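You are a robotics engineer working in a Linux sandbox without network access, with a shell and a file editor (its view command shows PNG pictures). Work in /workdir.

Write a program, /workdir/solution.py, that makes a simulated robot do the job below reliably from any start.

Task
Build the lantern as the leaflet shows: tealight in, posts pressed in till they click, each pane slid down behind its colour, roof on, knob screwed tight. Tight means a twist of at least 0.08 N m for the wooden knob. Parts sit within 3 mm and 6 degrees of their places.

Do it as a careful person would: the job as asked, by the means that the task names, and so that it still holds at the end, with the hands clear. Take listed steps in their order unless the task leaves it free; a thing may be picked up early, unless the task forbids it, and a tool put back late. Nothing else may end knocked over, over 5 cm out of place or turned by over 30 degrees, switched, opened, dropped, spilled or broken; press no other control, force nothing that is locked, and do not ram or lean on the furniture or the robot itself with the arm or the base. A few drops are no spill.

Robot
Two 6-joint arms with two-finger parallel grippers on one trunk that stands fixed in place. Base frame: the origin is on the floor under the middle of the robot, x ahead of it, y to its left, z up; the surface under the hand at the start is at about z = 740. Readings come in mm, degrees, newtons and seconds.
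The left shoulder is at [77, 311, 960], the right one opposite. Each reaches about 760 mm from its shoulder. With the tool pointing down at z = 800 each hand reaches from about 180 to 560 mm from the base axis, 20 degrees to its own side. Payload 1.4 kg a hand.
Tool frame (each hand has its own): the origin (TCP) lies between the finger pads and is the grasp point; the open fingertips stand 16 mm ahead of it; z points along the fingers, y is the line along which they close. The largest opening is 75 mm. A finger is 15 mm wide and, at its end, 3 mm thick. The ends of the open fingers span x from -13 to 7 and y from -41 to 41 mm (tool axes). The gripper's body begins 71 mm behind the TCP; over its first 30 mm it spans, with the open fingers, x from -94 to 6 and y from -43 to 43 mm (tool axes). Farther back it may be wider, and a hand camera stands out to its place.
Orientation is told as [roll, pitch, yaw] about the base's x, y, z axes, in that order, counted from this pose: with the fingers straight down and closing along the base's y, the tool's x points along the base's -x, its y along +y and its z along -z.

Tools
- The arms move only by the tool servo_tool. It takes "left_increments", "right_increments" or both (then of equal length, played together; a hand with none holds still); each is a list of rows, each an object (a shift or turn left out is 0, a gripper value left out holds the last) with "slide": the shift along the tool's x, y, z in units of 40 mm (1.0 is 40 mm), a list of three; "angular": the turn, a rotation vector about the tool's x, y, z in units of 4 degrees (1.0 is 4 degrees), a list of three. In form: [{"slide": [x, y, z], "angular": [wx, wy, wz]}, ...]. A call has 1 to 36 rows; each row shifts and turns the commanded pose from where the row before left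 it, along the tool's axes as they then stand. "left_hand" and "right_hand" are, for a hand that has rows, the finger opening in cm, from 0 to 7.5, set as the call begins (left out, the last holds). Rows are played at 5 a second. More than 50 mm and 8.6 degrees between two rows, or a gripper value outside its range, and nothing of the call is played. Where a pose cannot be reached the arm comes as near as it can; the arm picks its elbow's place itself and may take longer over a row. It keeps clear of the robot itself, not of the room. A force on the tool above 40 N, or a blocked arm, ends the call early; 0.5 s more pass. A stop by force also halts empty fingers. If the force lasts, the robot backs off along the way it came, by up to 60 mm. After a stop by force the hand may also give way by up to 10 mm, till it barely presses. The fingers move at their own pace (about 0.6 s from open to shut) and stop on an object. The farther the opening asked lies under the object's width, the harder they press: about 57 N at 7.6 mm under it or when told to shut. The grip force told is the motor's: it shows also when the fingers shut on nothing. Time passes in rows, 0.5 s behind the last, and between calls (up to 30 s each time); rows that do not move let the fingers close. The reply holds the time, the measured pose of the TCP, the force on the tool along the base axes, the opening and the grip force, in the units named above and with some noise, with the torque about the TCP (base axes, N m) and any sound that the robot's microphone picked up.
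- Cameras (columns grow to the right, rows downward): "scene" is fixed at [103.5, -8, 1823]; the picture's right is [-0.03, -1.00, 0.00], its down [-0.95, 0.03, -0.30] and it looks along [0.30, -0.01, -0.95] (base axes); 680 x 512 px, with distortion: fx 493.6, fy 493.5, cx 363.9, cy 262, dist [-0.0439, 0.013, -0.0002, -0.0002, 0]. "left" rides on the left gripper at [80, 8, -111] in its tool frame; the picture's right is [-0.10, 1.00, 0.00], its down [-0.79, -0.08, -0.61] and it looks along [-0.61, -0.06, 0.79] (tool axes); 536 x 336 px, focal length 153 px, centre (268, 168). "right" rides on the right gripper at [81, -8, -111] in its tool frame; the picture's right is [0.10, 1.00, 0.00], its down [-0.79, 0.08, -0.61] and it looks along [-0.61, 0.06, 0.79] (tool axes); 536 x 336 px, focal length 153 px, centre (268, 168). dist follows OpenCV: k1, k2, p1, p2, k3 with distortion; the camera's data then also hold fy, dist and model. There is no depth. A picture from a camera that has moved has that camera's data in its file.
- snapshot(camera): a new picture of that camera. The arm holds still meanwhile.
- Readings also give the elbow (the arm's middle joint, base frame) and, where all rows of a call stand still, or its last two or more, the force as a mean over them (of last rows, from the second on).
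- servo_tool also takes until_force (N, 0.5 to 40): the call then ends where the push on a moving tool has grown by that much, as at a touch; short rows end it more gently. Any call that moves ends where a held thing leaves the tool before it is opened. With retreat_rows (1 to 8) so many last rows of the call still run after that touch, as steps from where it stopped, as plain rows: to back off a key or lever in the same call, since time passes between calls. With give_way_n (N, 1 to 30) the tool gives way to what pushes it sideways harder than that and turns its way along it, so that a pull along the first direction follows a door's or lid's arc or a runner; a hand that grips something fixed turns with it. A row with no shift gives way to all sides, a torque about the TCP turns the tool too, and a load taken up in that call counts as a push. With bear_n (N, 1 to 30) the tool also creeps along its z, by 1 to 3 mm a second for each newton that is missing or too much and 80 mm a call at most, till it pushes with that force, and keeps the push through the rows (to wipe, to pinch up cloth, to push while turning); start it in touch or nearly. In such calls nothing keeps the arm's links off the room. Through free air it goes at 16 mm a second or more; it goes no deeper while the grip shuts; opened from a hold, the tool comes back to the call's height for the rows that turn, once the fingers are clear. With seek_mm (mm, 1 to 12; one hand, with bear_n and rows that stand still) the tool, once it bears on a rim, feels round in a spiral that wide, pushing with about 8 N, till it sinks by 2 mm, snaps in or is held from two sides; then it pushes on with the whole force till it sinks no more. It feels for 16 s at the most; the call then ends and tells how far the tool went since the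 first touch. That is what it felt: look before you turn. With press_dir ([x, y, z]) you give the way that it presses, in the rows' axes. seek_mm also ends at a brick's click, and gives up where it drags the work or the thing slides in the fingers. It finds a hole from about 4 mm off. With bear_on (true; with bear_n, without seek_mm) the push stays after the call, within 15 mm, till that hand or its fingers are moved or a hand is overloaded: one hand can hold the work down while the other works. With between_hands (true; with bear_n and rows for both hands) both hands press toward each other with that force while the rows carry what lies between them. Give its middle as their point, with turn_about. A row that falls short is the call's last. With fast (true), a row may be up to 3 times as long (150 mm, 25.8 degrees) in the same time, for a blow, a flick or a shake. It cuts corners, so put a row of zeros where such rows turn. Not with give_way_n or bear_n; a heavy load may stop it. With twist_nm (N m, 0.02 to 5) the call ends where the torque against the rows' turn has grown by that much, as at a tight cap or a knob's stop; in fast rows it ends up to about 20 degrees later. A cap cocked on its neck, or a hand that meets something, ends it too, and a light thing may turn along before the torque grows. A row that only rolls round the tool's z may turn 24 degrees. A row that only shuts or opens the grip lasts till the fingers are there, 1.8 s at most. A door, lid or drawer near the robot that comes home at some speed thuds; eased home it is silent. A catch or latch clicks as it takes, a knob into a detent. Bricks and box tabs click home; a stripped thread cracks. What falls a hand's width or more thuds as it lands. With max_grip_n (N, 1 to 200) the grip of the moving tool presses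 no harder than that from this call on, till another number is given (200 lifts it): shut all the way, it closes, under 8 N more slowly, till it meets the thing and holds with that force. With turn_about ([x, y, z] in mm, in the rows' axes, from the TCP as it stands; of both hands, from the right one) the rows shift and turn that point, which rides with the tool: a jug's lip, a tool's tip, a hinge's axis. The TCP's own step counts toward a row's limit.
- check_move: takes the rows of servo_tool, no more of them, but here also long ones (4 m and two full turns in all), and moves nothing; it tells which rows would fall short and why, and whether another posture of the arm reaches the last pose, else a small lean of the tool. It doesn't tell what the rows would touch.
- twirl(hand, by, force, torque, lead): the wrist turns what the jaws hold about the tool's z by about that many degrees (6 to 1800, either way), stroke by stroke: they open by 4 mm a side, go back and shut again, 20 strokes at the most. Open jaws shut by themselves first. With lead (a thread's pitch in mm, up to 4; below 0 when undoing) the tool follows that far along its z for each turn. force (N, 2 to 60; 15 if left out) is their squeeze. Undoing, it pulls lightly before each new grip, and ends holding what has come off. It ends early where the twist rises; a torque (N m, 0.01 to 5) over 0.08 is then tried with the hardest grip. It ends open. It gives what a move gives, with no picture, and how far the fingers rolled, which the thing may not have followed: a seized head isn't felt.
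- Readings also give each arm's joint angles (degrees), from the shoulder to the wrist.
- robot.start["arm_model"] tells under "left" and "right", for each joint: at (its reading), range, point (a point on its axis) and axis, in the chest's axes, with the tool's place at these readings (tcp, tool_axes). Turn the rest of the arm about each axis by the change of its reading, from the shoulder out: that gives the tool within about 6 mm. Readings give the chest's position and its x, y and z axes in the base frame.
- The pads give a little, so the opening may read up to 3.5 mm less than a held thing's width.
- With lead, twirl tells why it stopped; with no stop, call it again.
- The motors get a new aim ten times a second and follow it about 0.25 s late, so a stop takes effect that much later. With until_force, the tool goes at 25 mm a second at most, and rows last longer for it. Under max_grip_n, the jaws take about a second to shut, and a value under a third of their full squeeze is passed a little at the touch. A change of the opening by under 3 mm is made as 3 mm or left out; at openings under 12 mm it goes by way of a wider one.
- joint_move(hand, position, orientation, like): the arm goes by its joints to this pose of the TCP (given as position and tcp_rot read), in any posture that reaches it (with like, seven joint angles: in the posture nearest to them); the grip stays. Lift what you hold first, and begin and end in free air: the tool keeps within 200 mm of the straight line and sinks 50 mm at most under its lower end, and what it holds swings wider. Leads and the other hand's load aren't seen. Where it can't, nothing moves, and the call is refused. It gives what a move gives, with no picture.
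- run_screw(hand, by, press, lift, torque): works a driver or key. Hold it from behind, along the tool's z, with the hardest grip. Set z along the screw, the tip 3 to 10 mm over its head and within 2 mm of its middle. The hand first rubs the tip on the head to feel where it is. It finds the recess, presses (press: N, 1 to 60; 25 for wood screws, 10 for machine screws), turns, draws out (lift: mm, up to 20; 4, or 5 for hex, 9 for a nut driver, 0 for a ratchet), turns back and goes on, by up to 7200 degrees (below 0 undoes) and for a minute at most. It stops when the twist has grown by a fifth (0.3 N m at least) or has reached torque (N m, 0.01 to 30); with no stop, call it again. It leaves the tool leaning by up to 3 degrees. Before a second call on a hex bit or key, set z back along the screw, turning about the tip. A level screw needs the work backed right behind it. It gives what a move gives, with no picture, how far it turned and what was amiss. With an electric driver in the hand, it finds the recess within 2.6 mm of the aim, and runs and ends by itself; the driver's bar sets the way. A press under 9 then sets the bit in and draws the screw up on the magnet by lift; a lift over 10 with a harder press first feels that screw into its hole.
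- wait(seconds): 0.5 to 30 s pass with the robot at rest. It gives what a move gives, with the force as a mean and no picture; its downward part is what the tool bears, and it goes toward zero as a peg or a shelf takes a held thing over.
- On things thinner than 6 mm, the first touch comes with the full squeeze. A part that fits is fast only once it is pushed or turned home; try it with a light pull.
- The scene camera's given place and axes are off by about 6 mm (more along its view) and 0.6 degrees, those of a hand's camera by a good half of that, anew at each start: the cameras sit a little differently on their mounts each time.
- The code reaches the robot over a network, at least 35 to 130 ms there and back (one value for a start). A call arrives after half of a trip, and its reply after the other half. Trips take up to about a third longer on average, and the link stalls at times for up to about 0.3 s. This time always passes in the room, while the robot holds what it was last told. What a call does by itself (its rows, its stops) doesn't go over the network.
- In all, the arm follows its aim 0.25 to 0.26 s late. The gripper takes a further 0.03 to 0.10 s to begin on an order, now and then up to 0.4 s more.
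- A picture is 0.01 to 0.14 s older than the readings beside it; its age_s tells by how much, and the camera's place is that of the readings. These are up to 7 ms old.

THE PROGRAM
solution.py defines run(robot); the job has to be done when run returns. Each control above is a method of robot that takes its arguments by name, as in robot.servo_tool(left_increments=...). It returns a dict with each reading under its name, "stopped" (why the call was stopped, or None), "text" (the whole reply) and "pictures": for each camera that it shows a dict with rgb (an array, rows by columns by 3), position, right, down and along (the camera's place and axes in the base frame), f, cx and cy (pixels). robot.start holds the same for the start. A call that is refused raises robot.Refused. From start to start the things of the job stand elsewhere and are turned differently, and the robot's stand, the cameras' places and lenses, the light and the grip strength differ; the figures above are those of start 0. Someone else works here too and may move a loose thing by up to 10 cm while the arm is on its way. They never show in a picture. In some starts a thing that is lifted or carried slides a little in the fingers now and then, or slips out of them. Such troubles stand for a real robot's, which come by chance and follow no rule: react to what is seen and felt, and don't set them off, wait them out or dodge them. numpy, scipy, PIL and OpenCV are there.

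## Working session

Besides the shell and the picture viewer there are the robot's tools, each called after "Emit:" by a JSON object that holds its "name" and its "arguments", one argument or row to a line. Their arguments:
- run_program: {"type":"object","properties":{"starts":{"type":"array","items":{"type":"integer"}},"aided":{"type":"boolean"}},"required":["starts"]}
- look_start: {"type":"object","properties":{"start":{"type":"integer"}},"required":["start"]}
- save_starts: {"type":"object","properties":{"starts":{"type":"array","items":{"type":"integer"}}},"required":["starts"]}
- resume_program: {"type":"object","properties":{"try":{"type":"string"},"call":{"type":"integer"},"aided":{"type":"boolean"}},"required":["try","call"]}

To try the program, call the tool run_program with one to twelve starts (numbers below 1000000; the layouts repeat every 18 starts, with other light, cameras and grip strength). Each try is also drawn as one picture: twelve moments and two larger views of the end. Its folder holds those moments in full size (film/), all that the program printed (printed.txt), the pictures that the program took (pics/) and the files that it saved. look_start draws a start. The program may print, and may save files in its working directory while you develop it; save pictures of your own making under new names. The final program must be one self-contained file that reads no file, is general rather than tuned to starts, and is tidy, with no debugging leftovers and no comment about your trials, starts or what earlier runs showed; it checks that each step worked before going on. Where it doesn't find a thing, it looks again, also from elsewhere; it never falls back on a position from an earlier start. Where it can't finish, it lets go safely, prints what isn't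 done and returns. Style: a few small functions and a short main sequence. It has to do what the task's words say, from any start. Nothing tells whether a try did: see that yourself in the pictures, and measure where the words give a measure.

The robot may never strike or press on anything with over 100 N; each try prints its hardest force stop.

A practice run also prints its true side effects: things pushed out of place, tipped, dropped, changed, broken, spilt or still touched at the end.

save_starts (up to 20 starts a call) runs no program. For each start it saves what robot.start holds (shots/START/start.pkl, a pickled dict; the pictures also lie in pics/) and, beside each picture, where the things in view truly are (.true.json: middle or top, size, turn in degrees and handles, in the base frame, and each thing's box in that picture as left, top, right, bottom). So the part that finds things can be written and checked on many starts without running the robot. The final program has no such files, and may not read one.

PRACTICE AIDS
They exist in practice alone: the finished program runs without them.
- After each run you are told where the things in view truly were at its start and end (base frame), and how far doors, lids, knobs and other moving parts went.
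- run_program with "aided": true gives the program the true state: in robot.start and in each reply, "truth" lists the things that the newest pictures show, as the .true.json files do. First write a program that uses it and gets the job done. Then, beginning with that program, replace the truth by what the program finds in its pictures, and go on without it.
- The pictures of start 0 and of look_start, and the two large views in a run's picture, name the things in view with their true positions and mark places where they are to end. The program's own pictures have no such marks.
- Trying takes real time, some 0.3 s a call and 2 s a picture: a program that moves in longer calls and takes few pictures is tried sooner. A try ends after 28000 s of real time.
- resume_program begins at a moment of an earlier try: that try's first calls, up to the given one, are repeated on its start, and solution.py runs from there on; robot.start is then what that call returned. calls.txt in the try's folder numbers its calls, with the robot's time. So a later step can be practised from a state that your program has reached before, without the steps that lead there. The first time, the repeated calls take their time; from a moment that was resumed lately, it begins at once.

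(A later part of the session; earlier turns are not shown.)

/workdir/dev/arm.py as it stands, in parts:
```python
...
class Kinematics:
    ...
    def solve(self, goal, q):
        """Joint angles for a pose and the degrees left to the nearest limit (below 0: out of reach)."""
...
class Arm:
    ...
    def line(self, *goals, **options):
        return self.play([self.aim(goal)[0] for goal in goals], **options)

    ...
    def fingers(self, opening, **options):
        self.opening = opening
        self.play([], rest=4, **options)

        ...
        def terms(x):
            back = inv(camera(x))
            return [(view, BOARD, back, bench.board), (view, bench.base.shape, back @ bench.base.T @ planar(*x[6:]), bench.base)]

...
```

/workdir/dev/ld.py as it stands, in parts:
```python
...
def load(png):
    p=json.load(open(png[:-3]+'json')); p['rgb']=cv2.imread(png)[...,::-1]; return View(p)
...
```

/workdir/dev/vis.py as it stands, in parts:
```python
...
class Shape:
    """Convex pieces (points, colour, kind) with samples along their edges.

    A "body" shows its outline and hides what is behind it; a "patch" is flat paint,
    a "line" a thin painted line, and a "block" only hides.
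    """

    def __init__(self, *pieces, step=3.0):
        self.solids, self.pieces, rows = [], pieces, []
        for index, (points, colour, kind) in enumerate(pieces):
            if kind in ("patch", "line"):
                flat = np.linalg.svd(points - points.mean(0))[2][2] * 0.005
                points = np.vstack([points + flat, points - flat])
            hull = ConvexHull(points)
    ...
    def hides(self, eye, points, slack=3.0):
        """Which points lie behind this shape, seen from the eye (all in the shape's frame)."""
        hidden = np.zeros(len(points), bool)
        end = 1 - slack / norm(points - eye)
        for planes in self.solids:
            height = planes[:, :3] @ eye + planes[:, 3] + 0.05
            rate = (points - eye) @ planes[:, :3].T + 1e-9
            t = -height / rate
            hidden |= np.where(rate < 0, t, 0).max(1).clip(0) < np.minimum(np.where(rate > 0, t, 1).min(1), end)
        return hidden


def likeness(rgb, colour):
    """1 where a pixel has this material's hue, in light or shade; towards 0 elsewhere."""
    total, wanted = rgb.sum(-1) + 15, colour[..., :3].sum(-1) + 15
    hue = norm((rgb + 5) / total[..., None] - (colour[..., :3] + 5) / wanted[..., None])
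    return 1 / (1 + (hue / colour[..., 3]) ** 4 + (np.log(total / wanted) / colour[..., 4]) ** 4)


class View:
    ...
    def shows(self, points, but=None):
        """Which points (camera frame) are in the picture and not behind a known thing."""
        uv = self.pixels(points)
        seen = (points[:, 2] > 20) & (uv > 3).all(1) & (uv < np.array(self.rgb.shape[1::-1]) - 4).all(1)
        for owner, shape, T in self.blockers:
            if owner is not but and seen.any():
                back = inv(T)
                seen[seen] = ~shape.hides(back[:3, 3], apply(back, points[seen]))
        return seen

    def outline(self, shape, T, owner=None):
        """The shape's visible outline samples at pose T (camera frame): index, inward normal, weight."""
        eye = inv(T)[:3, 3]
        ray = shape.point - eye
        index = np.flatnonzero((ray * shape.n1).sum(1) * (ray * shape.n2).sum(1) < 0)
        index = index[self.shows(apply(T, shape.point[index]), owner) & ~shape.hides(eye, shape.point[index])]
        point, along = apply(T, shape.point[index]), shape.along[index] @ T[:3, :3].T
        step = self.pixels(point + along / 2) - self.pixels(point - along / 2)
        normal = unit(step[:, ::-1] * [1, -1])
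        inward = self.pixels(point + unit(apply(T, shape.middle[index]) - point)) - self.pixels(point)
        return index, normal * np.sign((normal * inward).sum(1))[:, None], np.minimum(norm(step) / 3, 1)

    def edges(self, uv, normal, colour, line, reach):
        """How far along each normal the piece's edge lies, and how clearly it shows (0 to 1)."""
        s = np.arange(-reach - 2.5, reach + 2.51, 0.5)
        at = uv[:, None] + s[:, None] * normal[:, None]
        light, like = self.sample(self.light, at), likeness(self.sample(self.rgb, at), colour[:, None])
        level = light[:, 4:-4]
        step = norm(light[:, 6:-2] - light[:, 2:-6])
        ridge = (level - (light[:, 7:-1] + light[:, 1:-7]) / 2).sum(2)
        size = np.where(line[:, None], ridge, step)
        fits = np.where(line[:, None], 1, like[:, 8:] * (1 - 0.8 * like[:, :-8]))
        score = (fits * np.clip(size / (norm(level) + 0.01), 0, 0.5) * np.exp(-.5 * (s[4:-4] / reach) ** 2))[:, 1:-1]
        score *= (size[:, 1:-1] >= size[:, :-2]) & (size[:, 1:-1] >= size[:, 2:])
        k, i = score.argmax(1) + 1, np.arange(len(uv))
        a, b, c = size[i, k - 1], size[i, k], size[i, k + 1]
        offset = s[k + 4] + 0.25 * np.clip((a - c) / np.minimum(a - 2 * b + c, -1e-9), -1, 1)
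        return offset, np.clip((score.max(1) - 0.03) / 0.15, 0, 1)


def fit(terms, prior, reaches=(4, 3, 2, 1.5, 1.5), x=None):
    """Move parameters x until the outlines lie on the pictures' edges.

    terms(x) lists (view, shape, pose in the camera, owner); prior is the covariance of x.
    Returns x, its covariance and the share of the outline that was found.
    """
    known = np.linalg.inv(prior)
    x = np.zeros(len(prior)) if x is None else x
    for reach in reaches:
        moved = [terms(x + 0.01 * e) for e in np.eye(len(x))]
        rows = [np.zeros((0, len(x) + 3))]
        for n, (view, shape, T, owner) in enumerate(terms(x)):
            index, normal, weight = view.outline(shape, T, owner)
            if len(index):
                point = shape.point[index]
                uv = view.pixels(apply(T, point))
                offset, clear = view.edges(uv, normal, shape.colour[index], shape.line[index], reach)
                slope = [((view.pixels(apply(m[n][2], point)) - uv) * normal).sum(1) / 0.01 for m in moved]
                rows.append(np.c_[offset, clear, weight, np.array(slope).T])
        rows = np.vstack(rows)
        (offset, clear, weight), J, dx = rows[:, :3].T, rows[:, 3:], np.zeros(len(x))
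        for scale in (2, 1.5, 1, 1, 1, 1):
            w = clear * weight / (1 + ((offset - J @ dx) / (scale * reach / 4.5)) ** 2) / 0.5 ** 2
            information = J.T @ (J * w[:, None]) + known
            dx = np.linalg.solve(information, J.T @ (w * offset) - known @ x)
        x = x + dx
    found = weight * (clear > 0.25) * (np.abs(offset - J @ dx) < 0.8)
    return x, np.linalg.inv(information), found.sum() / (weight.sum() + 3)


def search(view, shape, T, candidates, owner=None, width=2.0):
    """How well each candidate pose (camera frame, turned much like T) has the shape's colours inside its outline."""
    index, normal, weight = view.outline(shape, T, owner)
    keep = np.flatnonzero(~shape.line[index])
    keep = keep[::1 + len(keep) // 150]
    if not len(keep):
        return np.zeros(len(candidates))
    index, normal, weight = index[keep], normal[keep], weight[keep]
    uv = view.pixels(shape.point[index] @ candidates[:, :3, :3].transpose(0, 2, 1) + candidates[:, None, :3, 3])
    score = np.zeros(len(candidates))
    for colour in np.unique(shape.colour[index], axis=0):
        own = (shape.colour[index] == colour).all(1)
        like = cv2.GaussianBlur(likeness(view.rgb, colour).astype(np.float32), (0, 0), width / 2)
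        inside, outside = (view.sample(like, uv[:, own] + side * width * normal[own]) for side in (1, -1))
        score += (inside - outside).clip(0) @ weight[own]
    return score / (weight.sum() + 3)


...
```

```bash
cd /workdir/dev; for f in e7.py e8.py e9.py e10.py e11.py reach2.py; do echo "#### $f"; cat $f; done; ls /workdir /workdir/runs /workdir/shots /workdir/shots/2; cat /workdir/shots/2/pics/*scene*.true.json | head -c 5000
```

```text
#### e7.py

def run(robot):
    b = restore(robot, "/workdir/runs/009_start2/cp_pane.pkl"); L, R = b.left, b.right
    part = b.parts[4]
    home = shift(0, -SOCKET, 0) @ spin(-90)
    G = lambda z, dx=0, dy=0: shift(dx, dy, z) @ b.base.T @ home @ inv(part.local)
    L.swing(tool(-90, 70, (-20, 130, 190)))
    R.line(shift(0, -100, 125) @ spin(0) @ inv(part.local)); R.swing(G(125)); show(R, "hover", G(125))
    keep("hover", R.look(), P=part.T); keep("hover", L.look(), P=part.T, TR=R.T)
    L.swing(tool(-90, 75, (-110, 140, 200))); keep("hover", L.look(), P=part.T, TR=R.T)
    L.swing(tool(-60, 80, (-200, 120, 260))); keep("hover", L.look(), P=part.T, TR=R.T)
    L.swing(tool(-90, 40, (-200, 110, 200))); keep("hover", L.look(), P=part.T, TR=R.T)
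    L.swing(tool(-90, 70, (-20, 130, 150)))
    R.line(G(108)); keep("hover", R.look(), P=part.T); keep("hover", L.look(), P=part.T, TR=R.T)
    checkpoint(b, "hover")
    for dx, dy in ((0, 0), (0, 1), (0, -1), (0, 2), (0, -2), (0, 3), (0, -3), (1, 0), (-1, 0), (2, 0), (-2, 0), (3, 0), (-3, 0), (0, 0)):
        R.line(G(104, dx, dy), step=6); R.settle(G(104, dx, dy), 0.7, 3); print("try", dx, dy); show(R, "  over", G(0))
        for i in range(4):
            R.play([shift(z=-3.5) @ R.command], step=1.8); print("   ", (part.T @ inv(b.base.T @ home))[:3, 3] * 0 + part.T[:3, 3] - (b.base.T @ home)[:3, 3], rotvec(part.T @ inv(b.base.T @ home)), "lag", R.reading[:3, 3] - R.command[:3, 3])
    R.line(G(0), step=4); show(R, "home", G(0)); keep("in", L.look(), P=part.T)
    R.play([shift(z=-4) @ R.command], step=2); show(R, "home", G(0))
    R.fingers(14); R.line(R.T @ shift(z=-35)); keep("free", R.look())
    dump()
#### e8.py

def run(robot):
    b = restore(robot, "/workdir/runs/009_start2/cp_posts.pkl"); L, R = b.left, b.right
    L.opening = 75
    for y, l, p in ((0, 10, (-60, 224, 90)), (0, 40, (-20, 224, 85)), (-60, 45, (-30, 190, 75)), (-90, 45, (-50, 200, 70)), (0, 55, (-90, 300, 70)),
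                    (0, 45, (60, 370, 40)), (0, 48, (20, 420, 15)), (-60, 45, (10, 340, 35))):
        g = tool(y, l, p)
        L.line(shift(z=60) @ L.T); L.swing(shift(z=60) @ g); L.line(g); v = L.look(); keep("roof", v); show(L, "%.2f" % v.found, g)
    L.line(shift(z=120) @ L.T)
    for y, l, p in ((0, 20, (25, -390, 70)), (0, 35, (55, -390, 30)), (0, 45, (30, -420, 15)), (50, 40, (40, -370, 40))):
        g = tool(y, l, p)
        R.swing(shift(z=100) @ g); R.line(g); v = R.look(); keep("tea", v); show(R, "%.2f" % v.found, g); R.line(shift(z=100) @ g)
    dump()
#### e9.py

def run(robot):
    b = restore(robot, "/workdir/runs/009_start2/cp_posts.pkl"); L, R = b.left, b.right
    roof = Part("roof", ROOF, shift(-51, 224, -20) @ spin(29)); knob = Part("knob", KNOB, shift(20, 370, -20)); b.parts += [roof, knob]
    L.opening = 55
    g = tool(-1, 50, (-51, 224, 24)) @ shift(z=0); g = shift(-4, 0, 0) @ g
    L.swing(shift(z=70) @ g); L.look(); L.line(shift(z=25) @ g); L.line(g, step=8); L.settle(g, .8, 2); keep("at", L.look(), P=roof.T, shape="ROOF")
    L.fingers(0); show(L, "shut", g); roof.put(roof.T, L)
    L.line(shift(z=20) @ g, step=8); L.line(shift(z=150) @ g); L.play([], rest=3); show(L, "up"); print(L.reply["left_mean force"]); keep("up", L.look(), P=roof.T, shape="ROOF")
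    G = lambda z, dx=0, dy=0: shift(dx, dy, z) @ b.base.T @ inv(roof.local)
    L.line(G(150)); keep("over", L.look(), P=roof.T, shape="ROOF")
    R.swing(tool(50, 45, (-130, -130, 200))); R.line(tool(60, 60, (-110, -90, 130))); keep("under", R.look(), P=roof.T, shape="ROOF")
    R.line(tool(0, 55, (-60, -110, 130))); keep("under", R.look(), P=roof.T, shape="ROOF")
    R.line(tool(20, 55, (-110, -110, 130)))
    L.line(G(106)); L.settle(G(106), .7, 3); keep("over", L.look(), P=roof.T, shape="ROOF"); keep("under", R.look(), P=roof.T, shape="ROOF")
    for dx, dy in ((0, 0), (0, 2), (0, -2), (0, 4), (0, -4), (2, 0), (-2, 0), (4, 0), (-4, 0), (0, 0)):
        L.line(G(106, dx, dy), step=6); L.settle(G(104, dx, dy), 0.7, 3); print("try", dx, dy); show(L, "  over", G(0))
        for i in range(5):
            L.play([shift(z=-3) @ L.command], step=1.5); print("   ", roof.T[:3, 3], rotvec(roof.T), "lag", L.reading[:3, 3] - L.command[:3, 3], L.force)
    L.play([L.reading]); L.fingers(50); roof.put(roof.T); print(roof.T)
    L.line(shift(z=40) @ L.T); keep("free", L.look(), P=roof.T, shape="ROOF"); keep("free", R.look(), P=roof.T, shape="ROOF")
    g = tool(0, 40, (17, 370, -2))
    L.swing(shift(z=150) @ g); L.line(shift(z=40) @ g); L.look(); L.line(g, step=8); L.settle(g, .8, 2); keep("at", L.look(), P=knob.T, shape="KNOB")
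    L.fingers(0); show(L, "shut", g); knob.put(knob.T, L)
    L.line(shift(z=200) @ g)
    g = shift(0, 0, 170) @ spin(15) @ inv(knob.local)
    L.swing(g); keep("over", L.look(), P=knob.T, shape="KNOB"); keep("over", R.look(), P=knob.T, shape="KNOB")
    checkpoint(b, "knob")
#### e10.py

def run(robot):
    b = restore(robot, "/workdir/runs/013_start2/cp_knob.pkl"); L, R = b.left, b.right
    roof, knob = b.parts[-2:]; roof.put(shift(0, -0.5, 94))
    R.line(tool(40, 55, (-110, -130, 200)))
    grip = knob.local
    G = lambda z, yaw: shift(0, -0.5, z) @ spin(yaw) @ inv(grip)
    def st(tag):
        K = L.T @ grip
        print(tag, "t %.1f" % L.reply["t"], K[:3, 3], "tilt", K[:2, 2] * 57.3, "lag", L.reading[:3, 3] - L.command[:3, 3], rotvec(L.reading @ inv(L.command)), "F", L.force, "M", L.reply["left_wrist_torque"], L.width, L.reply["left_grip_force"], L.reply["stopped"] or "", sounds(L.reply) or "")
    L.line(G(157, 15)); L.look(); L.settle(G(155, 15), .6, 4); st("over"); keep("over", R.look(), P=knob.T, shape="KNOB")
    for i in range(8):
        L.play([shift(z=-1.5) @ L.command], step=1.5); st("down")
    z = knob.T[2, 3]; keep("on", L.look(), P=knob.T, shape="KNOB"); keep("on", R.look(), P=knob.T, shape="KNOB")
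    for s in range(30):
        z = max(147.5 - 0.33 * s, 142)
        ok = L.line(*[G(z - 2.5, y) for y in np.linspace(20, -90, 15)[1:]], twist_nm=0.15, max_grip_n=15); st("turned %d" % s)
        if not ok:
            break
        L.fingers(36)
        if s % 3 == 0:
            v = L.look(); x, c, f = fit(lambda x: [(v, KNOB, inv(v.T) @ shift(x[0], x[1], z + x[2]), knob)], np.diag([1, 1, 9.]))
            print("   knob", x + [0, 0, z], f); keep("s%d" % s, v, P=shift(x[0], x[1], z + x[2]), shape="KNOB")
        L.line(*[G(z + 1, y) for y in np.linspace(-90, 20, 15)[1:]]); L.settle(G(z + 1, 20), .8, 2)
        L.fingers(0, max_grip_n=15); st("   shut")
    checkpoint(b, "stop")
    L.play([L.reading]); L.fingers(40); L.line(shift(z=40) @ L.T); keep("end", L.look(), P=shift(0, -.5, z), shape="KNOB")
#### e11.py

def run(robot):
    b = restore(robot, "/workdir/runs/015_start2/cp_stop.pkl"); L, R = b.left, b.right
    roof, knob = b.parts[-2:]
    grip = knob.local
    G = lambda z, yaw: shift(0, -0.5, z) @ spin(yaw) @ inv(grip)
    def st(tag):
        K = L.T @ grip
        tr = {t["name"]: t for t in L.robot.snapshot(camera="scene").get("truth", [])} if "!" in tag else {}
        print(tag, K[:3, 3], "yaw %.1f" % rotvec(K)[2], "lag", L.reading[:3, 3] - L.command[:3, 3], rotvec(L.reading @ inv(L.command)), "F", L.force, "M", L.reply["left_wrist_torque"], L.reply["left_grip_force"], (L.reply["stopped"] or "")[:18], [s for s in sounds(L.reply) if "heard" in s] or "",
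              [(n[-5:], tr[n]["yaw"]) for n in ("wooden knob", "lantern roof", "slate lantern base") if n in tr])
    z = 143
    for force in (0, 8, 15, 25, 57):
        L.fingers(36); st("open!")
        L.line(*[G(z, y) for y in np.linspace(rotvec(L.T @ grip)[2], -20, 12)[1:]]); L.settle(G(z, -20), .8, 2)
        if force: L.fingers(0, max_grip_n=force)
        print("force", force)
        for k in range(9):
            L.line(G(z - 2, -20 - 2.5 * (k + 1)), turn=1.3); st("  turn" + "!" * (k in (3, 8)))
    L.fingers(40); L.line(shift(z=40) @ L.T)
#### reach2.py
exec(open('/workdir/dev/ld.py').read())
st=pickle.load(open('/workdir/shots/2/start.pkl','rb'))
K=Kinematics(st,'left'); print(K.range, K.at)
def best(T):
    r=[K.solve(T,np.array(q0,float)) for q0 in (K.at,[0,40,90,20,90,0],[0,40,90,20,30,80],[0,40,90,20,150,-80])]
    return max(r,key=lambda t:t[1])
def table(p,leans,flip=0):
    print(p,'flip',flip); yaws=range(-180,180,20); print('     ',*['%4d'%y for y in yaws])
    for l in leans:
        print('%4d '%l,*[('%4.0f'%m if m>=0 else '   .') for m in [best(tool(y,l,p)@spin(180*flip))[1] for y in yaws]])
for p in ((485,400,762),(505,450,753),(400,380,762),(350,330,753)):
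    table(p,(-45,-30,-15,0,15,30,45))
table((485,10,935),(30,45,60,75,90))
table((485,10,935),(30,45,60,75,90),1)
table((435,10,935),(15,30,45,60,75,90))
/workdir:
dev
pics
runs
shots
solution.py
start0
tmp

/workdir/runs:
002_start1
003_start0
004_start1
004_start9
005_start2
006_start2
007_start2
008_start2
009_start2
010_start2
011_start2
012_start2
013_start2
014_start2
015_start2
016_start2

/workdir/shots:
0
1
10
11
12
13
14
15
16
17
2
3
4
5
6
7
8
9

/workdir/shots/2:
pics
start.pkl
{"time_s": 0.0, "things": [{"name": "beeswax tealight", "centre": [510.0, -380.0, 756.0], "size": [39.0, 39.0, 15.0], "yaw": -113.0, "tilt": 0, "foot_top_z": [749.0, 764.0], "box": [404, 149, 422, 164]}, {"name": "red glass pane", "centre": [442.0, -265.0, 798.0], "size": [78.0, 3.0, 98.0], "yaw": -90.0, "tilt": 2, "foot_top_z": [749.0, 847.0], "box": [423, 144, 437, 207]}, {"name": "blue glass pane", "centre": [542.0, -150.0, 798.0], "size": [78.0, 3.0, 98.0], "yaw": -90.0, "tilt": 2, "foot_top_z": [749.0, 847.0], "box": [352, 165, 370, 230]}, {"name": "yellow glass pane", "centre": [442.0, -155.0, 798.0], "size": [78.0, 3.0, 98.0], "yaw": -90.0, "tilt": 2, "foot_top_z": [749.0, 847.0], "box": [406, 173, 421, 225]}, {"name": "green glass pane", "centre": [542.0, -260.0, 798.0], "size": [78.0, 3.0, 98.0], "yaw": -90.0, "tilt": 2, "foot_top_z": [749.0, 847.0], "box": [373, 136, 388, 197]}, {"name": "lantern roof", "centre": [434.0, 234.0, 777.0], "size": [114.0, 114.0, 57.0], "yaw": -61.0, "tilt": 0, "foot_top_z": [749.0, 806.0]}, {"name": "grooved lantern post", "centre": [553.0, 325.0, 807.0], "size": [16.0, 16.0, 110.0], "yaw": -90.0, "tilt": 0, "foot_top_z": [752.0, 862.0], "box": [215, 358, 241, 414]}, {"name": "grooved lantern post", "centre": [553.0, 265.0, 807.0], "size": [16.0,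 16.0, 110.0], "yaw": -90.0, "tilt": 0, "foot_top_z": [752.0, 862.0], "box": [238, 326, 256, 349]}, {"name": "grooved lantern post", "centre": [553.0, 205.0, 807.0], "size": [16.0, 16.0, 110.0], "yaw": -90.0, "tilt": 0, "foot_top_z": [752.0, 862.0], "box": [258, 296, 279, 339]}, {"name": "grooved lantern post", "centre": [553.0, 145.0, 807.0], "size": [16.0, 16.0, 110.0], "yaw": -90.0, "tilt": 0, "foot_top_z": [752.0, 862.0], "box": [277, 269, 296, 323]}, {"name": "wooden knob", "centre": [505.0, 380.0, 766.0], "size": [26.0, 26.0, 34.0], "yaw": -90.0, "tilt": 0, "foot_top_z": [749.0, 783.0], "box": [235, 438, 257, 466]}, {"name": "purple moon cloth", "centre": [418.0, 605.0, 763.0], "corners": [[526.0, 688.0, 755.0], [298.0, 630.0, 753.0], [337.0, 532.0, 741.0], [557.0, 514.0, 740.0]], "top_z": 806.0, "own_corners": [[350.0, 643.0, 740.0], [337.0, 532.0, 741.0], [557.0, 514.0, 740.0], [476.0, 714.0, 740.0]], "lies_open": 0.38}, {"name": "slate lantern base", "centre": [485.0, 10.0, 759.0], "size": [136.0, 136.0, 20.0], "yaw": -90.0, "tilt": 0, "foot_top_z": [749.0, 769.0], "box": [307, 238, 359, 302]}, {"name": "lantern board", "centre": [485.0, 10.0, 752.0], "size": [800.0, 210.0, 25.0], "yaw": -90.0, "tilt": 0, "foot_top_z": [740.0, 765.0], "box": [180, 153, 472, 498]}]}
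```

View /workdir/start0/pics/000_scene.png

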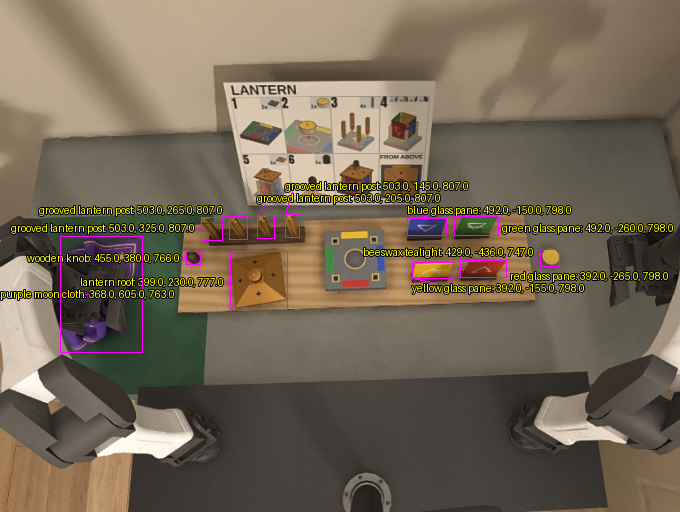

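```bash
cd /workdir; cat > tmp/tab.py <<'E'
import json,glob
for n in range(18):
    th={}
    for f in glob.glob(f'shots/{n}/pics/*.true.json'):
        for t in json.load(open(f))['things']:
            th.setdefault(t['name'],t)
    b=th.get('slate lantern base') or th.get('lantern board')
    bx,by=b['centre'][:2]
    s=f"{n:2d} base {bx:.0f},{by:.0f} "
    for k in ('beeswax tealight','wooden knob','lantern roof'):
        t=th.get(k)
        if t: s+=f"| {k[-5:]} {t['centre'][0]-bx:4.0f} {t['centre'][1]-by:4.0f} {t['centre'][2]-769:3.0f} y{t['yaw']:4.0f} t{t['tilt']:3.0f} "
        else: s+=f"| {k[-5:]} ---"
    for k in th:
        if 'leaf' in k or 'cloth' in k:
            t=th[k]; s+=f"| {k[:7]} {t['centre'][0]-bx:4.0f} {t['centre'][1]-by:4.0f} {t['centre'][2]-769:3.0f} {t.get('size','')}"
    print(s, [k for k in th if not any(w in k for w in ('leaf','cloth','lantern','pane','knob','teal'))])
E
python tmp/tab.py; grep -h -o '"name": "[^"]*"' shots/*/pics/*.true.json | sort | uniq -c; cat runs/016_start2/calls.txt | tail -5; ls runs/016_start2
```

```text
     54 "name": "beeswax tealight"
     54 "name": "blue glass pane"
     54 "name": "green glass pane"
    216 "name": "grooved lantern post"
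      3 "name": "lantern board"
     54 "name": "lantern roof"
     54 "name": "purple moon cloth"
     54 "name": "red glass pane"
      3 "name": "slate lantern base"
     54 "name": "wooden knob"
     54 "name": "yellow glass pane"
490 740.8 s servo_tool
491 741.8 s servo_tool
492 741.8 s snapshot
493 743.4 s servo_tool
494 744.4 s servo_tool
calls.txt
film
film.png
log.pkl
pics
printed.txt
solution.py
trace.pklTraceback (most recent call last):
  File "/workdir/tmp/tab.py", line 8, in <module>
    bx,by=b['centre'][:2]
          ~^^^^^^^^^^
TypeError: 'NoneType' object is not subscriptable
```

```bash
cd /workdir; sed -i "s/    b=th.get.*/    p=th['blue glass pane']['centre']; b=dict(centre=[p[0]-57,p[1]+160])/" tmp/tab.py; python tmp/tab.py; ls shots/3/pics; python - <<'E'
import json
for n in (0,1,2,3,4):
    c=json.load(open(f'/workdir/shots/{n}/pics/000_scene.json'));print({k:v for k,v in c.items()})
E
```

```text
 0 base 435,10 | light   -6 -446 -22 y -18 t  0 |  knob   20  370  -3 y -90 t  0 |  roof  -36  220   8 y -82 t  0 | purple   -67  595  -6  []
 1 base 485,10 | light   55 -393 -13 y-108 t  0 |  knob   11  393  -7 y  90 t 90 |  roof  -36  220   8 y -82 t  0 | purple   -67  595  -6  []
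 2 base 485,10 | light   25 -390 -13 y-113 t  0 |  knob   20  370  -3 y -90 t  0 |  roof  -51  224   8 y -61 t  0 | purple   -67  595  -6  []
 3 base 485,10 | light   26 -480 -22 y -77 t  0 |  knob  -24  445 -16 y -53 t 90 |  roof  -36  220   8 y -82 t  0 | purple   -67  595  -6  []
 4 base 485,10 | light   40 -365 -13 y -90 t  0 |  knob    8  431 -16 y 166 t 90 |  roof  -36  220   8 y -82 t  0 | purple   -67  595  -6  []
 5 base 435,10 | light   37 -406 -14 y-168 t 24 |  knob    8  331  -7 y 157 t 90 |  roof  -36  220   8 y -82 t  0 | purple   -67  595  -6  []
 6 base 485,10 | light   85 -468 -22 y  67 t  0 |  knob    2  385  -7 y 161 t 90 |  roof  -36  220   8 y -82 t  0 | purple   -67  595  -6  []
 7 base 485,-40 | light   40 -365 -13 y -90 t  0 |  knob   10  432 -16 y  23 t 90 |  roof  -52  234   8 y   4 t  0 | purple   -67  595  -6  []
 8 base 485,10 | light   40 -365 -13 y -90 t  0 |  knob   20  370  -3 y -90 t  0 |  roof  -36  220   8 y -82 t  0 | purple   -67  595  -6  []
 9 base 435,-40 | light   55 -346 -13 y   2 t  0 |  knob   17  342  -7 y -19 t 90 |  roof  -40  231   8 y-127 t  0 | purple   -67  595  -6  []
10 base 485,10 | light   87 -427 -22 y 124 t  0 |  knob   18  434 -16 y  98 t 92 |  roof  -36  220   8 y -82 t  0 | purple   -67  595  -6  []
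11 base 485,10 | light   82 -477 -22 y-112 t  0 |  knob   11  333  -7 y 116 t 90 |  roof  -36  220   8 y -82 t  0 | purple   -67  595  -6  []
12 base 485,10 | light  -72 -463 -22 y -86 t  0 |  knob    8  381  -7 y  45 t 90 |  roof  -36  220   8 y -82 t  0 | purple   -67  595  -6  []
13 base 485,10 | light   40 -365 -13 y -90 t  0 |  knob   20  370  -3 y -90 t  0 |  roof  -36  220   8 y -82 t  0 | purple   -67  595  -6  []
14 base 485,10 | light   57 -386 -13 y 125 t  0 |  knob   13  340  -7 y -66 t 90 |  roof  -36  220   8 y -82 t  0 | purple   -67  595  -6  []
15 base 485,10 | light  -47 -455 -22 y -28 t  0 |  knob   17  427 -16 y-177 t 90 |  roof  -38  237   8 y 101 t  0 | purple   -67  595  -6  []
16 base 485,10 | light   -9 -472 -22 y 174 t  0 |  knob   20  370  -3 y -90 t  0 |  roof  -36  220   8 y -82 t  0 | purple   -67  595  -6  []
17 base 485,10 | light   49 -408 -15 y-126 t 21 |  knob    9  419 -16 y  33 t 90 |  roof  -36  220   8 y -82 t  0 | purple   -67  595  -6  []
000_left.json
000_left.png
000_left.true.json
000_right.json
000_right.png
000_right.true.json
000_scene.json
000_scene.png
000_scene.true.json
{'position': [103.5, -8.0, 1823.0], 'right': [-0.0303, -0.9995, 0.0], 'down': [-0.9539, 0.0289, -0.2988], 'along': [0.2987, -0.0091, -0.9543], 'f': 493.6, 'cx': 363.9, 'cy': 262.0, 'fy': 493.5, 'dist': [-0.0439, 0.013, -0.0002, -0.0002, 0], 'model': 'radial', 'age_s': 0.089}
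{'position': [147.2, -491.9, 1680.7], 'right': [0.8118, -0.5839, 0.0], 'down': [-0.4604, -0.6401, -0.6151], 'along': [0.3592, 0.4994, -0.7884], 'f': 598.3, 'cx': 363.9, 'cy': 262.0, 'fy': 598.1, 'dist': [-0.0439, 0.013, -0.0002, -0.0002, 0], 'model': 'radial', 'age_s': 0.066}
{'position': [211.3, 726.2, 1492.4], 'right': [-0.9407, -0.3392, 0.0], 'down': [-0.2268, 0.6291, -0.7435], 'along': [0.2522, -0.6994, -0.6688], 'f': 622.3, 'cx': 363.9, 'cy': 262.0, 'fy': 622.2, 'dist': [-0.0439, 0.013, -0.0002, -0.0002, 0], 'model': 'radial', 'age_s': 0.116}
{'position': [153.4, -533.4, 1688.5], 'right': [0.8203, -0.5719, 0.0], 'down': [-0.4769, -0.684, -0.5521], 'along': [0.3158, 0.4529, -0.8338], 'f': 465.6, 'cx': 363.9, 'cy': 262.0, 'fy': 465.5, 'dist': [-0.0439, 0.013, -0.0002, -0.0002, 0], 'model': 'radial', 'age_s': 0.097}
{'position': [-98.2, 781.6, 1068.2], 'right': [-0.7823, -0.6229, 0.0], 'down': [-0.1319, 0.1657, -0.9773], 'along': [0.6088, -0.7645, -0.2118], 'f': 668.2, 'cx': 363.9, 'cy': 262.0, 'fy': 668.0, 'dist': [-0.0439, 0.013, -0.0002, -0.0002, 0], 'model': 'radial', 'age_s': 0.066}
```

```bash
mkdir -p /workdir/src && cd /workdir/src && cat > a_geo.py <<'E'
"""Builds the lantern: tealight in, posts clicked home, panes behind their colours, roof on, knob screwed tight.

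The hands' readings are off by millimetres and degrees, so every picture of a hand's camera is matched against a
model of the kit. That tells where the hand truly is, where the parts lie and how they sit in the fingers.
"""
from dataclasses import dataclass
from functools import lru_cache

import cv2
import numpy as np
from scipy.linalg import block_diag
from scipy.optimize import linear_sum_assignment
from scipy.spatial import ConvexHull
from scipy.spatial.transform import Rotation


class Trouble(Exception):
    """A step did not work out."""


# ------------------------------------------------------------------ geometry (mm, degrees, 4 x 4 poses)

DOWN = np.diag([-1.0, 1.0, -1.0])


def rot(vector):
    return Rotation.from_rotvec(vector, degrees=True).as_matrix()


def pose(R=np.eye(3), p=(0, 0, 0)):
    T = np.eye(4)
    T[:3, :3], T[:3, 3] = R, p
    return T


def shift(x=0, y=0, z=0):
    return pose(p=(x, y, z))


def spin(degrees):
    return pose(rot([0, 0, degrees]))


def pitch(degrees):
    return pose(rot([0, degrees, 0]))


def nudge(x):
    """The pose for a shift and a rotation vector, or one pose for each row of them."""
    T = np.tile(np.eye(4), x.shape[:-1] + (1, 1))
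    T[..., :3, :3], T[..., :3, 3] = rot(x[..., 3:]), x[..., :3]
    return T


def inv(T):
    return pose(T[:3, :3].T, -T[:3, :3].T @ T[:3, 3])


def gap(A, B):
    """Shift and turn from pose A to pose B, along A's axes."""
    D = inv(A) @ B
    return np.r_[D[:3, 3], Rotation.from_matrix(D[:3, :3]).as_rotvec(degrees=True)]


def apply(T, points):
    return np.asarray(points, float) @ T[:3, :3].T + T[:3, 3]


def norm(v):
    return np.linalg.norm(v, axis=-1)


def unit(v):
    return v / (norm(v)[..., None] + 1e-9)


def grid(*axes):
    return np.stack(np.meshgrid(*axes, indexing="ij"), -1).reshape(-1, len(axes)).astype(float)


def variances(*deviations):
    return np.diag(np.square(deviations, dtype=float))


def tool(yaw, lean, p=(0, 0, 0)):
    """Fingers down, leaned forward about the closing line, then turned about the vertical."""
    return pose(rot([0, 0, yaw]) @ rot([0, -lean, 0]) @ DOWN, p)


def box(centre, size):
    return grid(*[(-.5, .5)] * 3) * size + centre


def lathe(*rings, n=24):
    """Points of a round body, given as (radius, height) pairs."""
    a = np.arange(n) * 2 * np.pi / n
    return np.vstack([np.c_[r * np.cos(a), r * np.sin(a), np.full(n, z)] for r, z in rings])


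E
cat > b_vis.py <<'E'
# ------------------------------------------------------------------ shapes and pictures

# Each material's red, green and blue, and how far its hue and its brightness may stray.
COLOURS = {name: np.array(values) for name, values in dict(
    red=(145, 35, 27, .15, .8), green=(43, 105, 52, .10, .8), blue=(38, 58, 125, .12, .8),
    yellow=(175, 137, 20, .09, .7), slate=(92, 92, 90, .05, .7), inlay=(205, 165, 100, .05, .5),
    wood=(150, 116, 75, .05, .6), walnut=(54, 39, 29, .08, .65), brass=(120, 85, 26, .075, .9),
    copper=(140, 90, 33, .065, .8), wax=(192, 159, 66, .05, .4), finger=(38, 36, 33, .07, .75)).items()}


def edge_samples(hull, step):
    """Along a convex hull's edges: place, step to the next sample and the normals of the two faces."""
    for face, others in enumerate(hull.neighbors):
        for corner, other in enumerate(others):
            n1, n2 = hull.equations[[face, other], :3]
            if face < other and n1 @ n2 < 0.9999:
                a, b = hull.points[np.delete(hull.simplices[face], corner)]
                n = min(int(np.ceil(norm(b - a) / step - 0.07)), 50)
                yield from (np.concatenate([a + (b - a) * (k + .5) / n, (b - a) / n, n1, n2]) for k in range(n))


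class Shape:
    """Convex pieces (points, colour, kind) with samples along their edges.

    A "body" shows its outline and hides what is behind it; a "patch" is flat paint,
    a "line" a thin painted line, and a "block" only hides and stands in the way.
    """

    def __init__(self, *pieces, step=3.0):
        self.solids, drawn, rim = [], [], []
        for points, colour, kind in pieces:
            solid = kind in ("body", "block")
            hull = ConvexHull(points if solid else np.vstack([points, points + [0, 0, 0.01]]))
            samples = list(edge_samples(hull, step))
            if solid:
                self.solids.append(np.unique(hull.equations.round(4), axis=0))
                rim += [*points, *[s[:3] for s in samples[::2]]]
            if kind != "block":
                drawn += [np.r_[s, points.mean(0), COLOURS[colour], kind == "line"] for s in samples]
        drawn, self.rim = np.reshape(drawn, (-1, 21)), np.array(rim)
        self.point, self.along, self.n1, self.n2, self.inside = np.split(drawn[:, :15], 5, axis=1)
        self.colour, self.line = drawn[:, 15:20], drawn[:, 20] > 0
        self.middle, self.size = (self.rim.max(0) + self.rim.min(0)) / 2, np.ptp(self.rim, axis=0)

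    def hides(self, eye, points):
        """Which points lie behind this shape, seen from the eye (all in the shape's frame)."""
        hidden, end = np.zeros(len(points), bool), 1 - 3 / norm(points - eye)
        for planes in self.solids:
            rate = (points - eye) @ planes[:, :3].T + 1e-9
            t = -(planes[:, :3] @ eye + planes[:, 3] + 0.05) / rate
            hidden |= np.where(rate < 0, t, 0).max(1).clip(0) < np.minimum(np.where(rate > 0, t, 1).min(1), end)
        return hidden

    def distance(self, points, far=60.0):
        """About how near the nearest of the points comes; below 0 it is inside."""
        points = points[(np.abs(points - self.middle) < self.size / 2 + far).all(1)]
        if not len(points):
            return far
        return min((points @ planes[:, :3].T + planes[:, 3]).max(1).min() for planes in self.solids)


def clearance(a, A, b, B):
    """The gap between shape a at pose A and shape b at pose B."""
    return min(b.distance(apply(inv(B) @ A, a.rim)), a.distance(apply(inv(A) @ B, b.rim)))


def likeness(rgb, colour):
    """1 where a pixel has this material's hue, in light or shade; towards 0 elsewhere."""
    total, wanted = rgb.sum(-1) + 15, colour[..., :3].sum(-1) + 15
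    hue = norm((rgb + 5) / total[..., None] - (colour[..., :3] + 5) / wanted[..., None])
    return 1 / (1 + (hue / colour[..., 3]) ** 4 + (np.log(total / wanted) / colour[..., 4]) ** 4)


class View:
    """One picture of a hand's camera: "read" is the camera's pose as told, T its true pose in the kit's frame."""

    def __init__(self, picture, gain=1.0):
        self.rgb = (picture["rgb"] * gain).astype(np.float32)
        self.light = ((self.rgb / 255 + 0.055) / 1.055) ** 2.4
        self.f, self.centre = picture["f"], np.array([picture["cx"], picture["cy"]]) - 0.5
        axes = np.array([picture["right"], picture["down"], picture["along"]]).T
        self.read = pose(Rotation.from_matrix(axes).as_matrix(), picture["position"])
        self.T, self.blockers, self.maps = self.read, [], {}

    def pixels(self, points):
        return points[..., :2] / np.maximum(points[..., 2:], 1.0) * self.f + self.centre

    def sample(self, image, uv):
        flat = uv.reshape(-1, uv.shape[-2], 2).astype(np.float32)
        out = cv2.remap(image, flat[..., 0], flat[..., 1], cv2.INTER_LINEAR, borderMode=cv2.BORDER_REPLICATE)
        return out.reshape(uv.shape[:-1] + image.shape[2:])

    def like(self, colour):
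        """The picture's likeness to a material, a little blurred."""
        if tuple(colour) not in self.maps:
            self.maps[tuple(colour)] = cv2.GaussianBlur(likeness(self.rgb, colour).astype(np.float32), (0, 0), 1)
        return self.maps[tuple(colour)]

    def shows(self, points, but=None):
        """Which points (camera frame) are in the picture and not behind a known thing."""
        uv = self.pixels(points)
        seen = (points[:, 2] > 20) & (uv > 3).all(1) & (uv < np.array(self.rgb.shape[1::-1]) - 4).all(1)
        for owner, shape, T in self.blockers:
            if owner is not but and seen.any():
                back = inv(T)
                seen[seen] = ~shape.hides(back[:3, 3], apply(back, points[seen]))
        return seen

    def outline(self, shape, T, owner):
        """The shape's visible outline samples at pose T (camera frame): index, inward normal, weight."""
        eye = inv(T)[:3, 3]
        ray = shape.point - eye
        index = np.flatnonzero((ray * shape.n1).sum(1) * (ray * shape.n2).sum(1) < 0)
        index = index[self.shows(apply(T, shape.point[index]), owner) & ~shape.hides(eye, shape.point[index])]
        point, along = apply(T, shape.point[index]), shape.along[index] @ T[:3, :3].T
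        step = self.pixels(point + along / 2) - self.pixels(point - along / 2)
        normal = unit(step[:, ::-1] * [1, -1])
        inward = self.pixels(point + unit(apply(T, shape.inside[index]) - point)) - self.pixels(point)
        return index, normal * np.sign((normal * inward).sum(1))[:, None], np.minimum(norm(step) / 3, 1)

    def edges(self, uv, normal, colour, line, reach):
        """How far along each normal the piece's edge lies, and how clearly it shows (0 to 1)."""
        s = np.arange(-reach - 2.5, reach + 2.51, 0.5)
        at = uv[:, None] + s[:, None] * normal[:, None]
        light, like = self.sample(self.light, at), likeness(self.sample(self.rgb, at), colour[:, None])
        level = light[:, 4:-4]
        step = norm(light[:, 6:-2] - light[:, 2:-6])
        ridge = (level - (light[:, 7:-1] + light[:, 1:-7]) / 2).sum(2)
        size = np.where(line[:, None], ridge, step)
        fits = np.where(line[:, None], 1, like[:, 8:] * (1 - 0.8 * like[:, :-8]))
        score = (fits * np.clip(size / (norm(level) + 0.01), 0, 0.5) * np.exp(-.5 * (s[4:-4] / reach) ** 2))[:, 1:-1]
        score *= (size[:, 1:-1] >= size[:, :-2]) & (size[:, 1:-1] >= size[:, 2:])
        k, i = score.argmax(1) + 1, np.arange(len(uv))
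        a, b, c = size[i, k - 1], size[i, k], size[i, k + 1]
        offset = s[k + 4] + 0.25 * np.clip((a - c) / np.minimum(a - 2 * b + c, -1e-9), -1, 1)
        return offset, np.clip((score.max(1) - 0.03) / 0.15, 0, 1)


def fit(terms, prior, x, reaches=(4, 3, 2, 1.5, 1.5)):
    """Move parameters x until the outlines lie on the pictures' edges.

    terms(x) lists (view, shape, pose in the camera, owner); prior is the covariance of x.
    Returns x, its covariance and the share of the outline that was found.
    """
    known = np.linalg.inv(prior)
    for reach in reaches:
        moved = [terms(x + 0.01 * e) for e in np.eye(len(x))]
        rows = [np.zeros((0, len(x) + 3))]
        for n, (view, shape, T, owner) in enumerate(terms(x)):
            index, normal, weight = view.outline(shape, T, owner)
            if len(index):
                point = shape.point[index]
                uv = view.pixels(apply(T, point))
                offset, clear = view.edges(uv, normal, shape.colour[index], shape.line[index], reach)
                slope = [((view.pixels(apply(m[n][2], point)) - uv) * normal).sum(1) / 0.01 for m in moved]
                rows.append(np.c_[offset, clear, weight, np.array(slope).T])
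        rows = np.vstack(rows)
        (offset, clear, weight), J, dx = rows[:, :3].T, rows[:, 3:], np.zeros(len(x))
        for scale in (2, 1.5, 1, 1, 1, 1):
            w = clear * weight / (1 + ((offset - J @ dx) / (scale * reach / 4.5)) ** 2) / 0.5 ** 2
            information = J.T @ (J * w[:, None]) + known
            dx = np.linalg.solve(information, J.T @ (w * offset) - known @ x)
        x = x + dx
    found = weight * (clear > 0.25) * (np.abs(offset - J @ dx) < 0.8)
    return x, np.linalg.inv(information), found.sum() / (weight.sum() + 3)


def search(view, shape, T, candidates, owner):
    """How well each candidate pose (camera frame, turned much like T) has the shape's colours inside its outline."""
    index, normal, weight = view.outline(shape, T, owner)
    keep = np.flatnonzero(~shape.line[index])
    keep = keep[::1 + len(keep) // 150]
    index, normal, weight = index[keep], normal[keep], weight[keep]
    uv = view.pixels(shape.point[index] @ candidates[:, :3, :3].transpose(0, 2, 1) + candidates[:, None, :3, 3])
    score = np.zeros(len(candidates))
    for colour in np.unique(shape.colour[index], axis=0):
        own = (shape.colour[index] == colour).all(1)
        inside, outside = (view.sample(view.like(colour), uv[:, own] + side * normal[own]) for side in (2, -2))
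        score += (inside - outside).clip(0) @ weight[own]
    return score / (weight.sum() + 3)


E
cat > c_kit.py <<'E'
# ------------------------------------------------------------------ the kit and the hand
# The kit's frame stays with the board. Its origin is the middle of the lantern base's top as first seen;
# z is up and x points away from the robot.

TABLE_HEIGHT = 740.0                # about, in the robot's frame
BOARD_TOP, TABLE_TOP = -20.0, -29.0
SOCKET = 44.15                      # the posts stand at +-SOCKET in x and y
BAR = 57.3                          # the middle of a colour bar
PANE_COLOURS = ("red", "green", "blue", "yellow")
POST_RACK = [(68.0, 135.0 + 60 * k) for k in range(4)]
PANE_RACK = [(55.2, -160.0), (55.2, -270.0), (-45.0, -165.0), (-45.0, -275.0)]

BOARD = Shape((box([0, 0.5, -24.5], [209.7, 800, 9]), "wood", "body"),
              (box([68.2, 226, -13.9], [35.7, 221, 12.2]), "walnut", "body"),
              *[(box([x, y, -12.2], [19.6, 79.5, 15.6]), "walnut", "body") for x, y in PANE_RACK])
# What the hands keep off: the table, the leaflet behind the board and the room beyond the board's left end.
SURROUNDINGS = Shape((box([0, 0, TABLE_TOP - 30], [1400, 1800, 60]), None, "block"),
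                     (grid([130, 380], [-170, 250], [TABLE_TOP]).tolist() + box([320, 40, 240], [120, 420, 0]), None, "block"),
                     (box([-50, 650, 0], [360, 290, 80]), None, "block"))


def base_shape(sides):
    """The slate base; sides names its colour bars counter-clockwise from +x."""
    pieces = [(box([0, 0, -10], [136, 136, 20]), "slate", "body"), (lathe((22.8, 0.2), n=48), "inlay", "line")]
    for k, colour in enumerate(sides):
        pieces += [(apply(spin(90 * k), box([BAR, 0, 0.2], [16, 60, 0])), colour, "patch"),
                   (apply(spin(90 * k), box([SOCKET, SOCKET, 0.2], [14, 14, 0])), "inlay", "line")]
    return Shape(*pieces)


def ground(points):
    """The height of the board or the table under these points."""
    return np.where((np.abs(points[..., :2]) < BOARD.size[:2] / 2).all(-1), BOARD_TOP, TABLE_TOP)


@dataclass
class Kind:
    """How one kind of part looks and is handled; poses are in the part's frame, with z along its axis."""
    shape: Shape
    colour: str
    symmetry: float     # it looks the same after this turn about its axis
    rests: list         # the attitudes in which it may be found
    grips: list         # the tool's poses for holding it, the better ones first
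    width: float        # the fingers' opening as they hold it
    opening: float      # and as they come and go
    squeeze: float      # N
    entry: float        # this high above its place it first meets it
    push: float         # how far the arm's aim may sink below it to seat it
    tilt: float = 2.0   # how far it may lean at rest


def turned(step, end, attitude=np.eye(4)):
    return [spin(a) @ attitude for a in np.arange(0, end, step)]


TEALIGHT = Kind(
    Shape((lathe((19.5, 0), (19.5, 14.9)), "wax", "block"), (lathe((18.6, 15), n=32), "wax", "patch")), "wax", 20,
    [np.eye(4)], [tool(0, lean, (-lean / 5, 0, 21.5)) for lean in (25, 10, 35)],
    width=38, opening=62, squeeze=15, entry=4, push=3, tilt=12)
POST = Kind(
    Shape((box([0, 0, 50], [16, 16, 100]), "brass", "body"), (box([0, 0, -4], [10, 10, 8]), "brass", "block")), "brass", 90,
    turned(15, 360, pitch(90)), [tool(0, lean, (-2, 0, 88)) for lean in (50, 40, 60)],
    width=15.3, opening=40, squeeze=200, entry=9, push=20)
PANES = {colour: Kind(
    Shape((box([0, 0, 49], [3, 78, 98]), colour, "body")), colour, 180,
    turned(15, 360, pitch(90)), [tool(90, lean, (0, max(lean - 50, 0) * 0.8, 89)) for lean in (50, 42, 57, 35, 63)],
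    width=2.1, opening=24, squeeze=200, entry=100, push=4) for colour in PANE_COLOURS}
ROOF = Kind(
    Shape((box([0, 0, 3.5], [114, 114, 7]), "copper", "body"),
          (np.vstack([box([0, 0, 7], [114, 114, 0]), box([0, 0, 29], [34, 34, 0])]), "copper", "body"),
          (lathe((14, 29), (14, 47)), "copper", "body"), (lathe((2.5, 47), (2.5, 57), n=8), "copper", "block")), "copper", 90,
    turned(10, 90), [spin(yaw) @ tool(0, 50, (-4, 0, 44)) for yaw in (0, 20, -20, 45)],
    width=28.6, opening=55, squeeze=200, entry=6, push=6)
KNOB = Kind(
    Shape((lathe((13, 0), (13, 14)), "walnut", "body"),
          (lathe(*[(13 * np.cos(a), 21 + 13 * np.sin(a)) for a in np.radians(np.arange(-30, 90, 15))]), "walnut", "body")),
    "walnut", 15, [np.eye(4)] + turned(15, 360, pitch(90)),
    [tool(0, 40, (-3, 0, 19.5)), tool(0, 60, (-6, 0, 14)), tool(0, 75, (-6, 0, 12)), tool(0, 88, (-6, 0, 11)),
     tool(0, 90, (-6, 0, 19)) @ spin(180)],
    width=25, opening=50, squeeze=30, entry=3, push=3)

# A finger's cross-sections: z, front x, back x, inner y and outer y (beyond half the opening).
FINGER = np.array([[15.5, 5.1, -5.3, 0.1, 3.1], [5, 5.5, -14.8, 0.1, 4.4], [-6, 5.9, -23.7, 0.3, 5.7],
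                   [-23, 7.1, -38.1, 1.2, 10.2], [-40, 7, -52.1, 2, 17.9], [-60, 8, -72, 2.5, 24.5],
                   [-71, 8, -92, 2.5, 25]])


def finger_pieces(opening, kind, grow=0.0, sections=FINGER):
    pieces = []
    for side in (1, -1):
        cuts = [[[x + dx, side * (opening / 2 + y + dy), z + grow] for x, dx, y, dy in (
            (front, grow, inner, -grow), (front, grow, outer, grow), (back, -grow, inner, -grow), (back, -grow, inner, grow + .5))]
            for z, front, back, inner, outer in sections]
        pieces += [(np.array(a + b), "finger", kind) for a, b in zip(cuts, cuts[1:])]
    return pieces


@lru_cache(None)
def hand_shape(opening, camera_side=0):
    """The hand as it hides things from its own camera or, with that camera and its stalk, as it takes up room."""
    body = [box([-44, 0, -86], [104, 100, 42]), box([-45, 0, -180], [76, 76, 160])]
    if camera_side:
        camera = np.array([86.7, 8.7 * camera_side, -119.7])
        body += [apply(pitch(-37.7), box(0, 28)) + camera, np.vstack([box(camera, 14), box([-20, 0, -130], 14)])]
    return Shape(*finger_pieces(opening, "block", 0 if camera_side else 1.5), *[(b, None, "block") for b in body], step=5)


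E
python - <<'E'
import time
src=''.join(open('/workdir/src/'+f).read() for f in ('a_geo.py','b_vis.py','c_kit.py'))
src=src.replace('grid([130, 380], [-170, 250], [TABLE_TOP]).tolist() + box([320, 40, 240], [120, 420, 0])','np.vstack([box([255, 40, TABLE_TOP], [250, 420, 0]), box([320, 40, 240], [120, 420, 0])])')
t=time.time(); exec(src); print(time.time()-t)
t=time.time(); h=hand_shape(40,1); print(time.time()-t, len(h.rim), len(BOARD.rim), len(KNOB.shape.rim), len(ROOF.shape.rim), len(BOARD.point))
t=time.time()
for i in range(100): c=clearance(h,tool(0,50,(66,135,80)),BOARD,np.eye(4))
print(c,(time.time()-t)/100)
E
grep -h -i leaflet /workdir/runs/*/printed.txt | head -3
```

```text
0.9875345230102539
0.015366792678833008 949 706 648 532 1316
55.15645210587418 0.00023792505264282225
```

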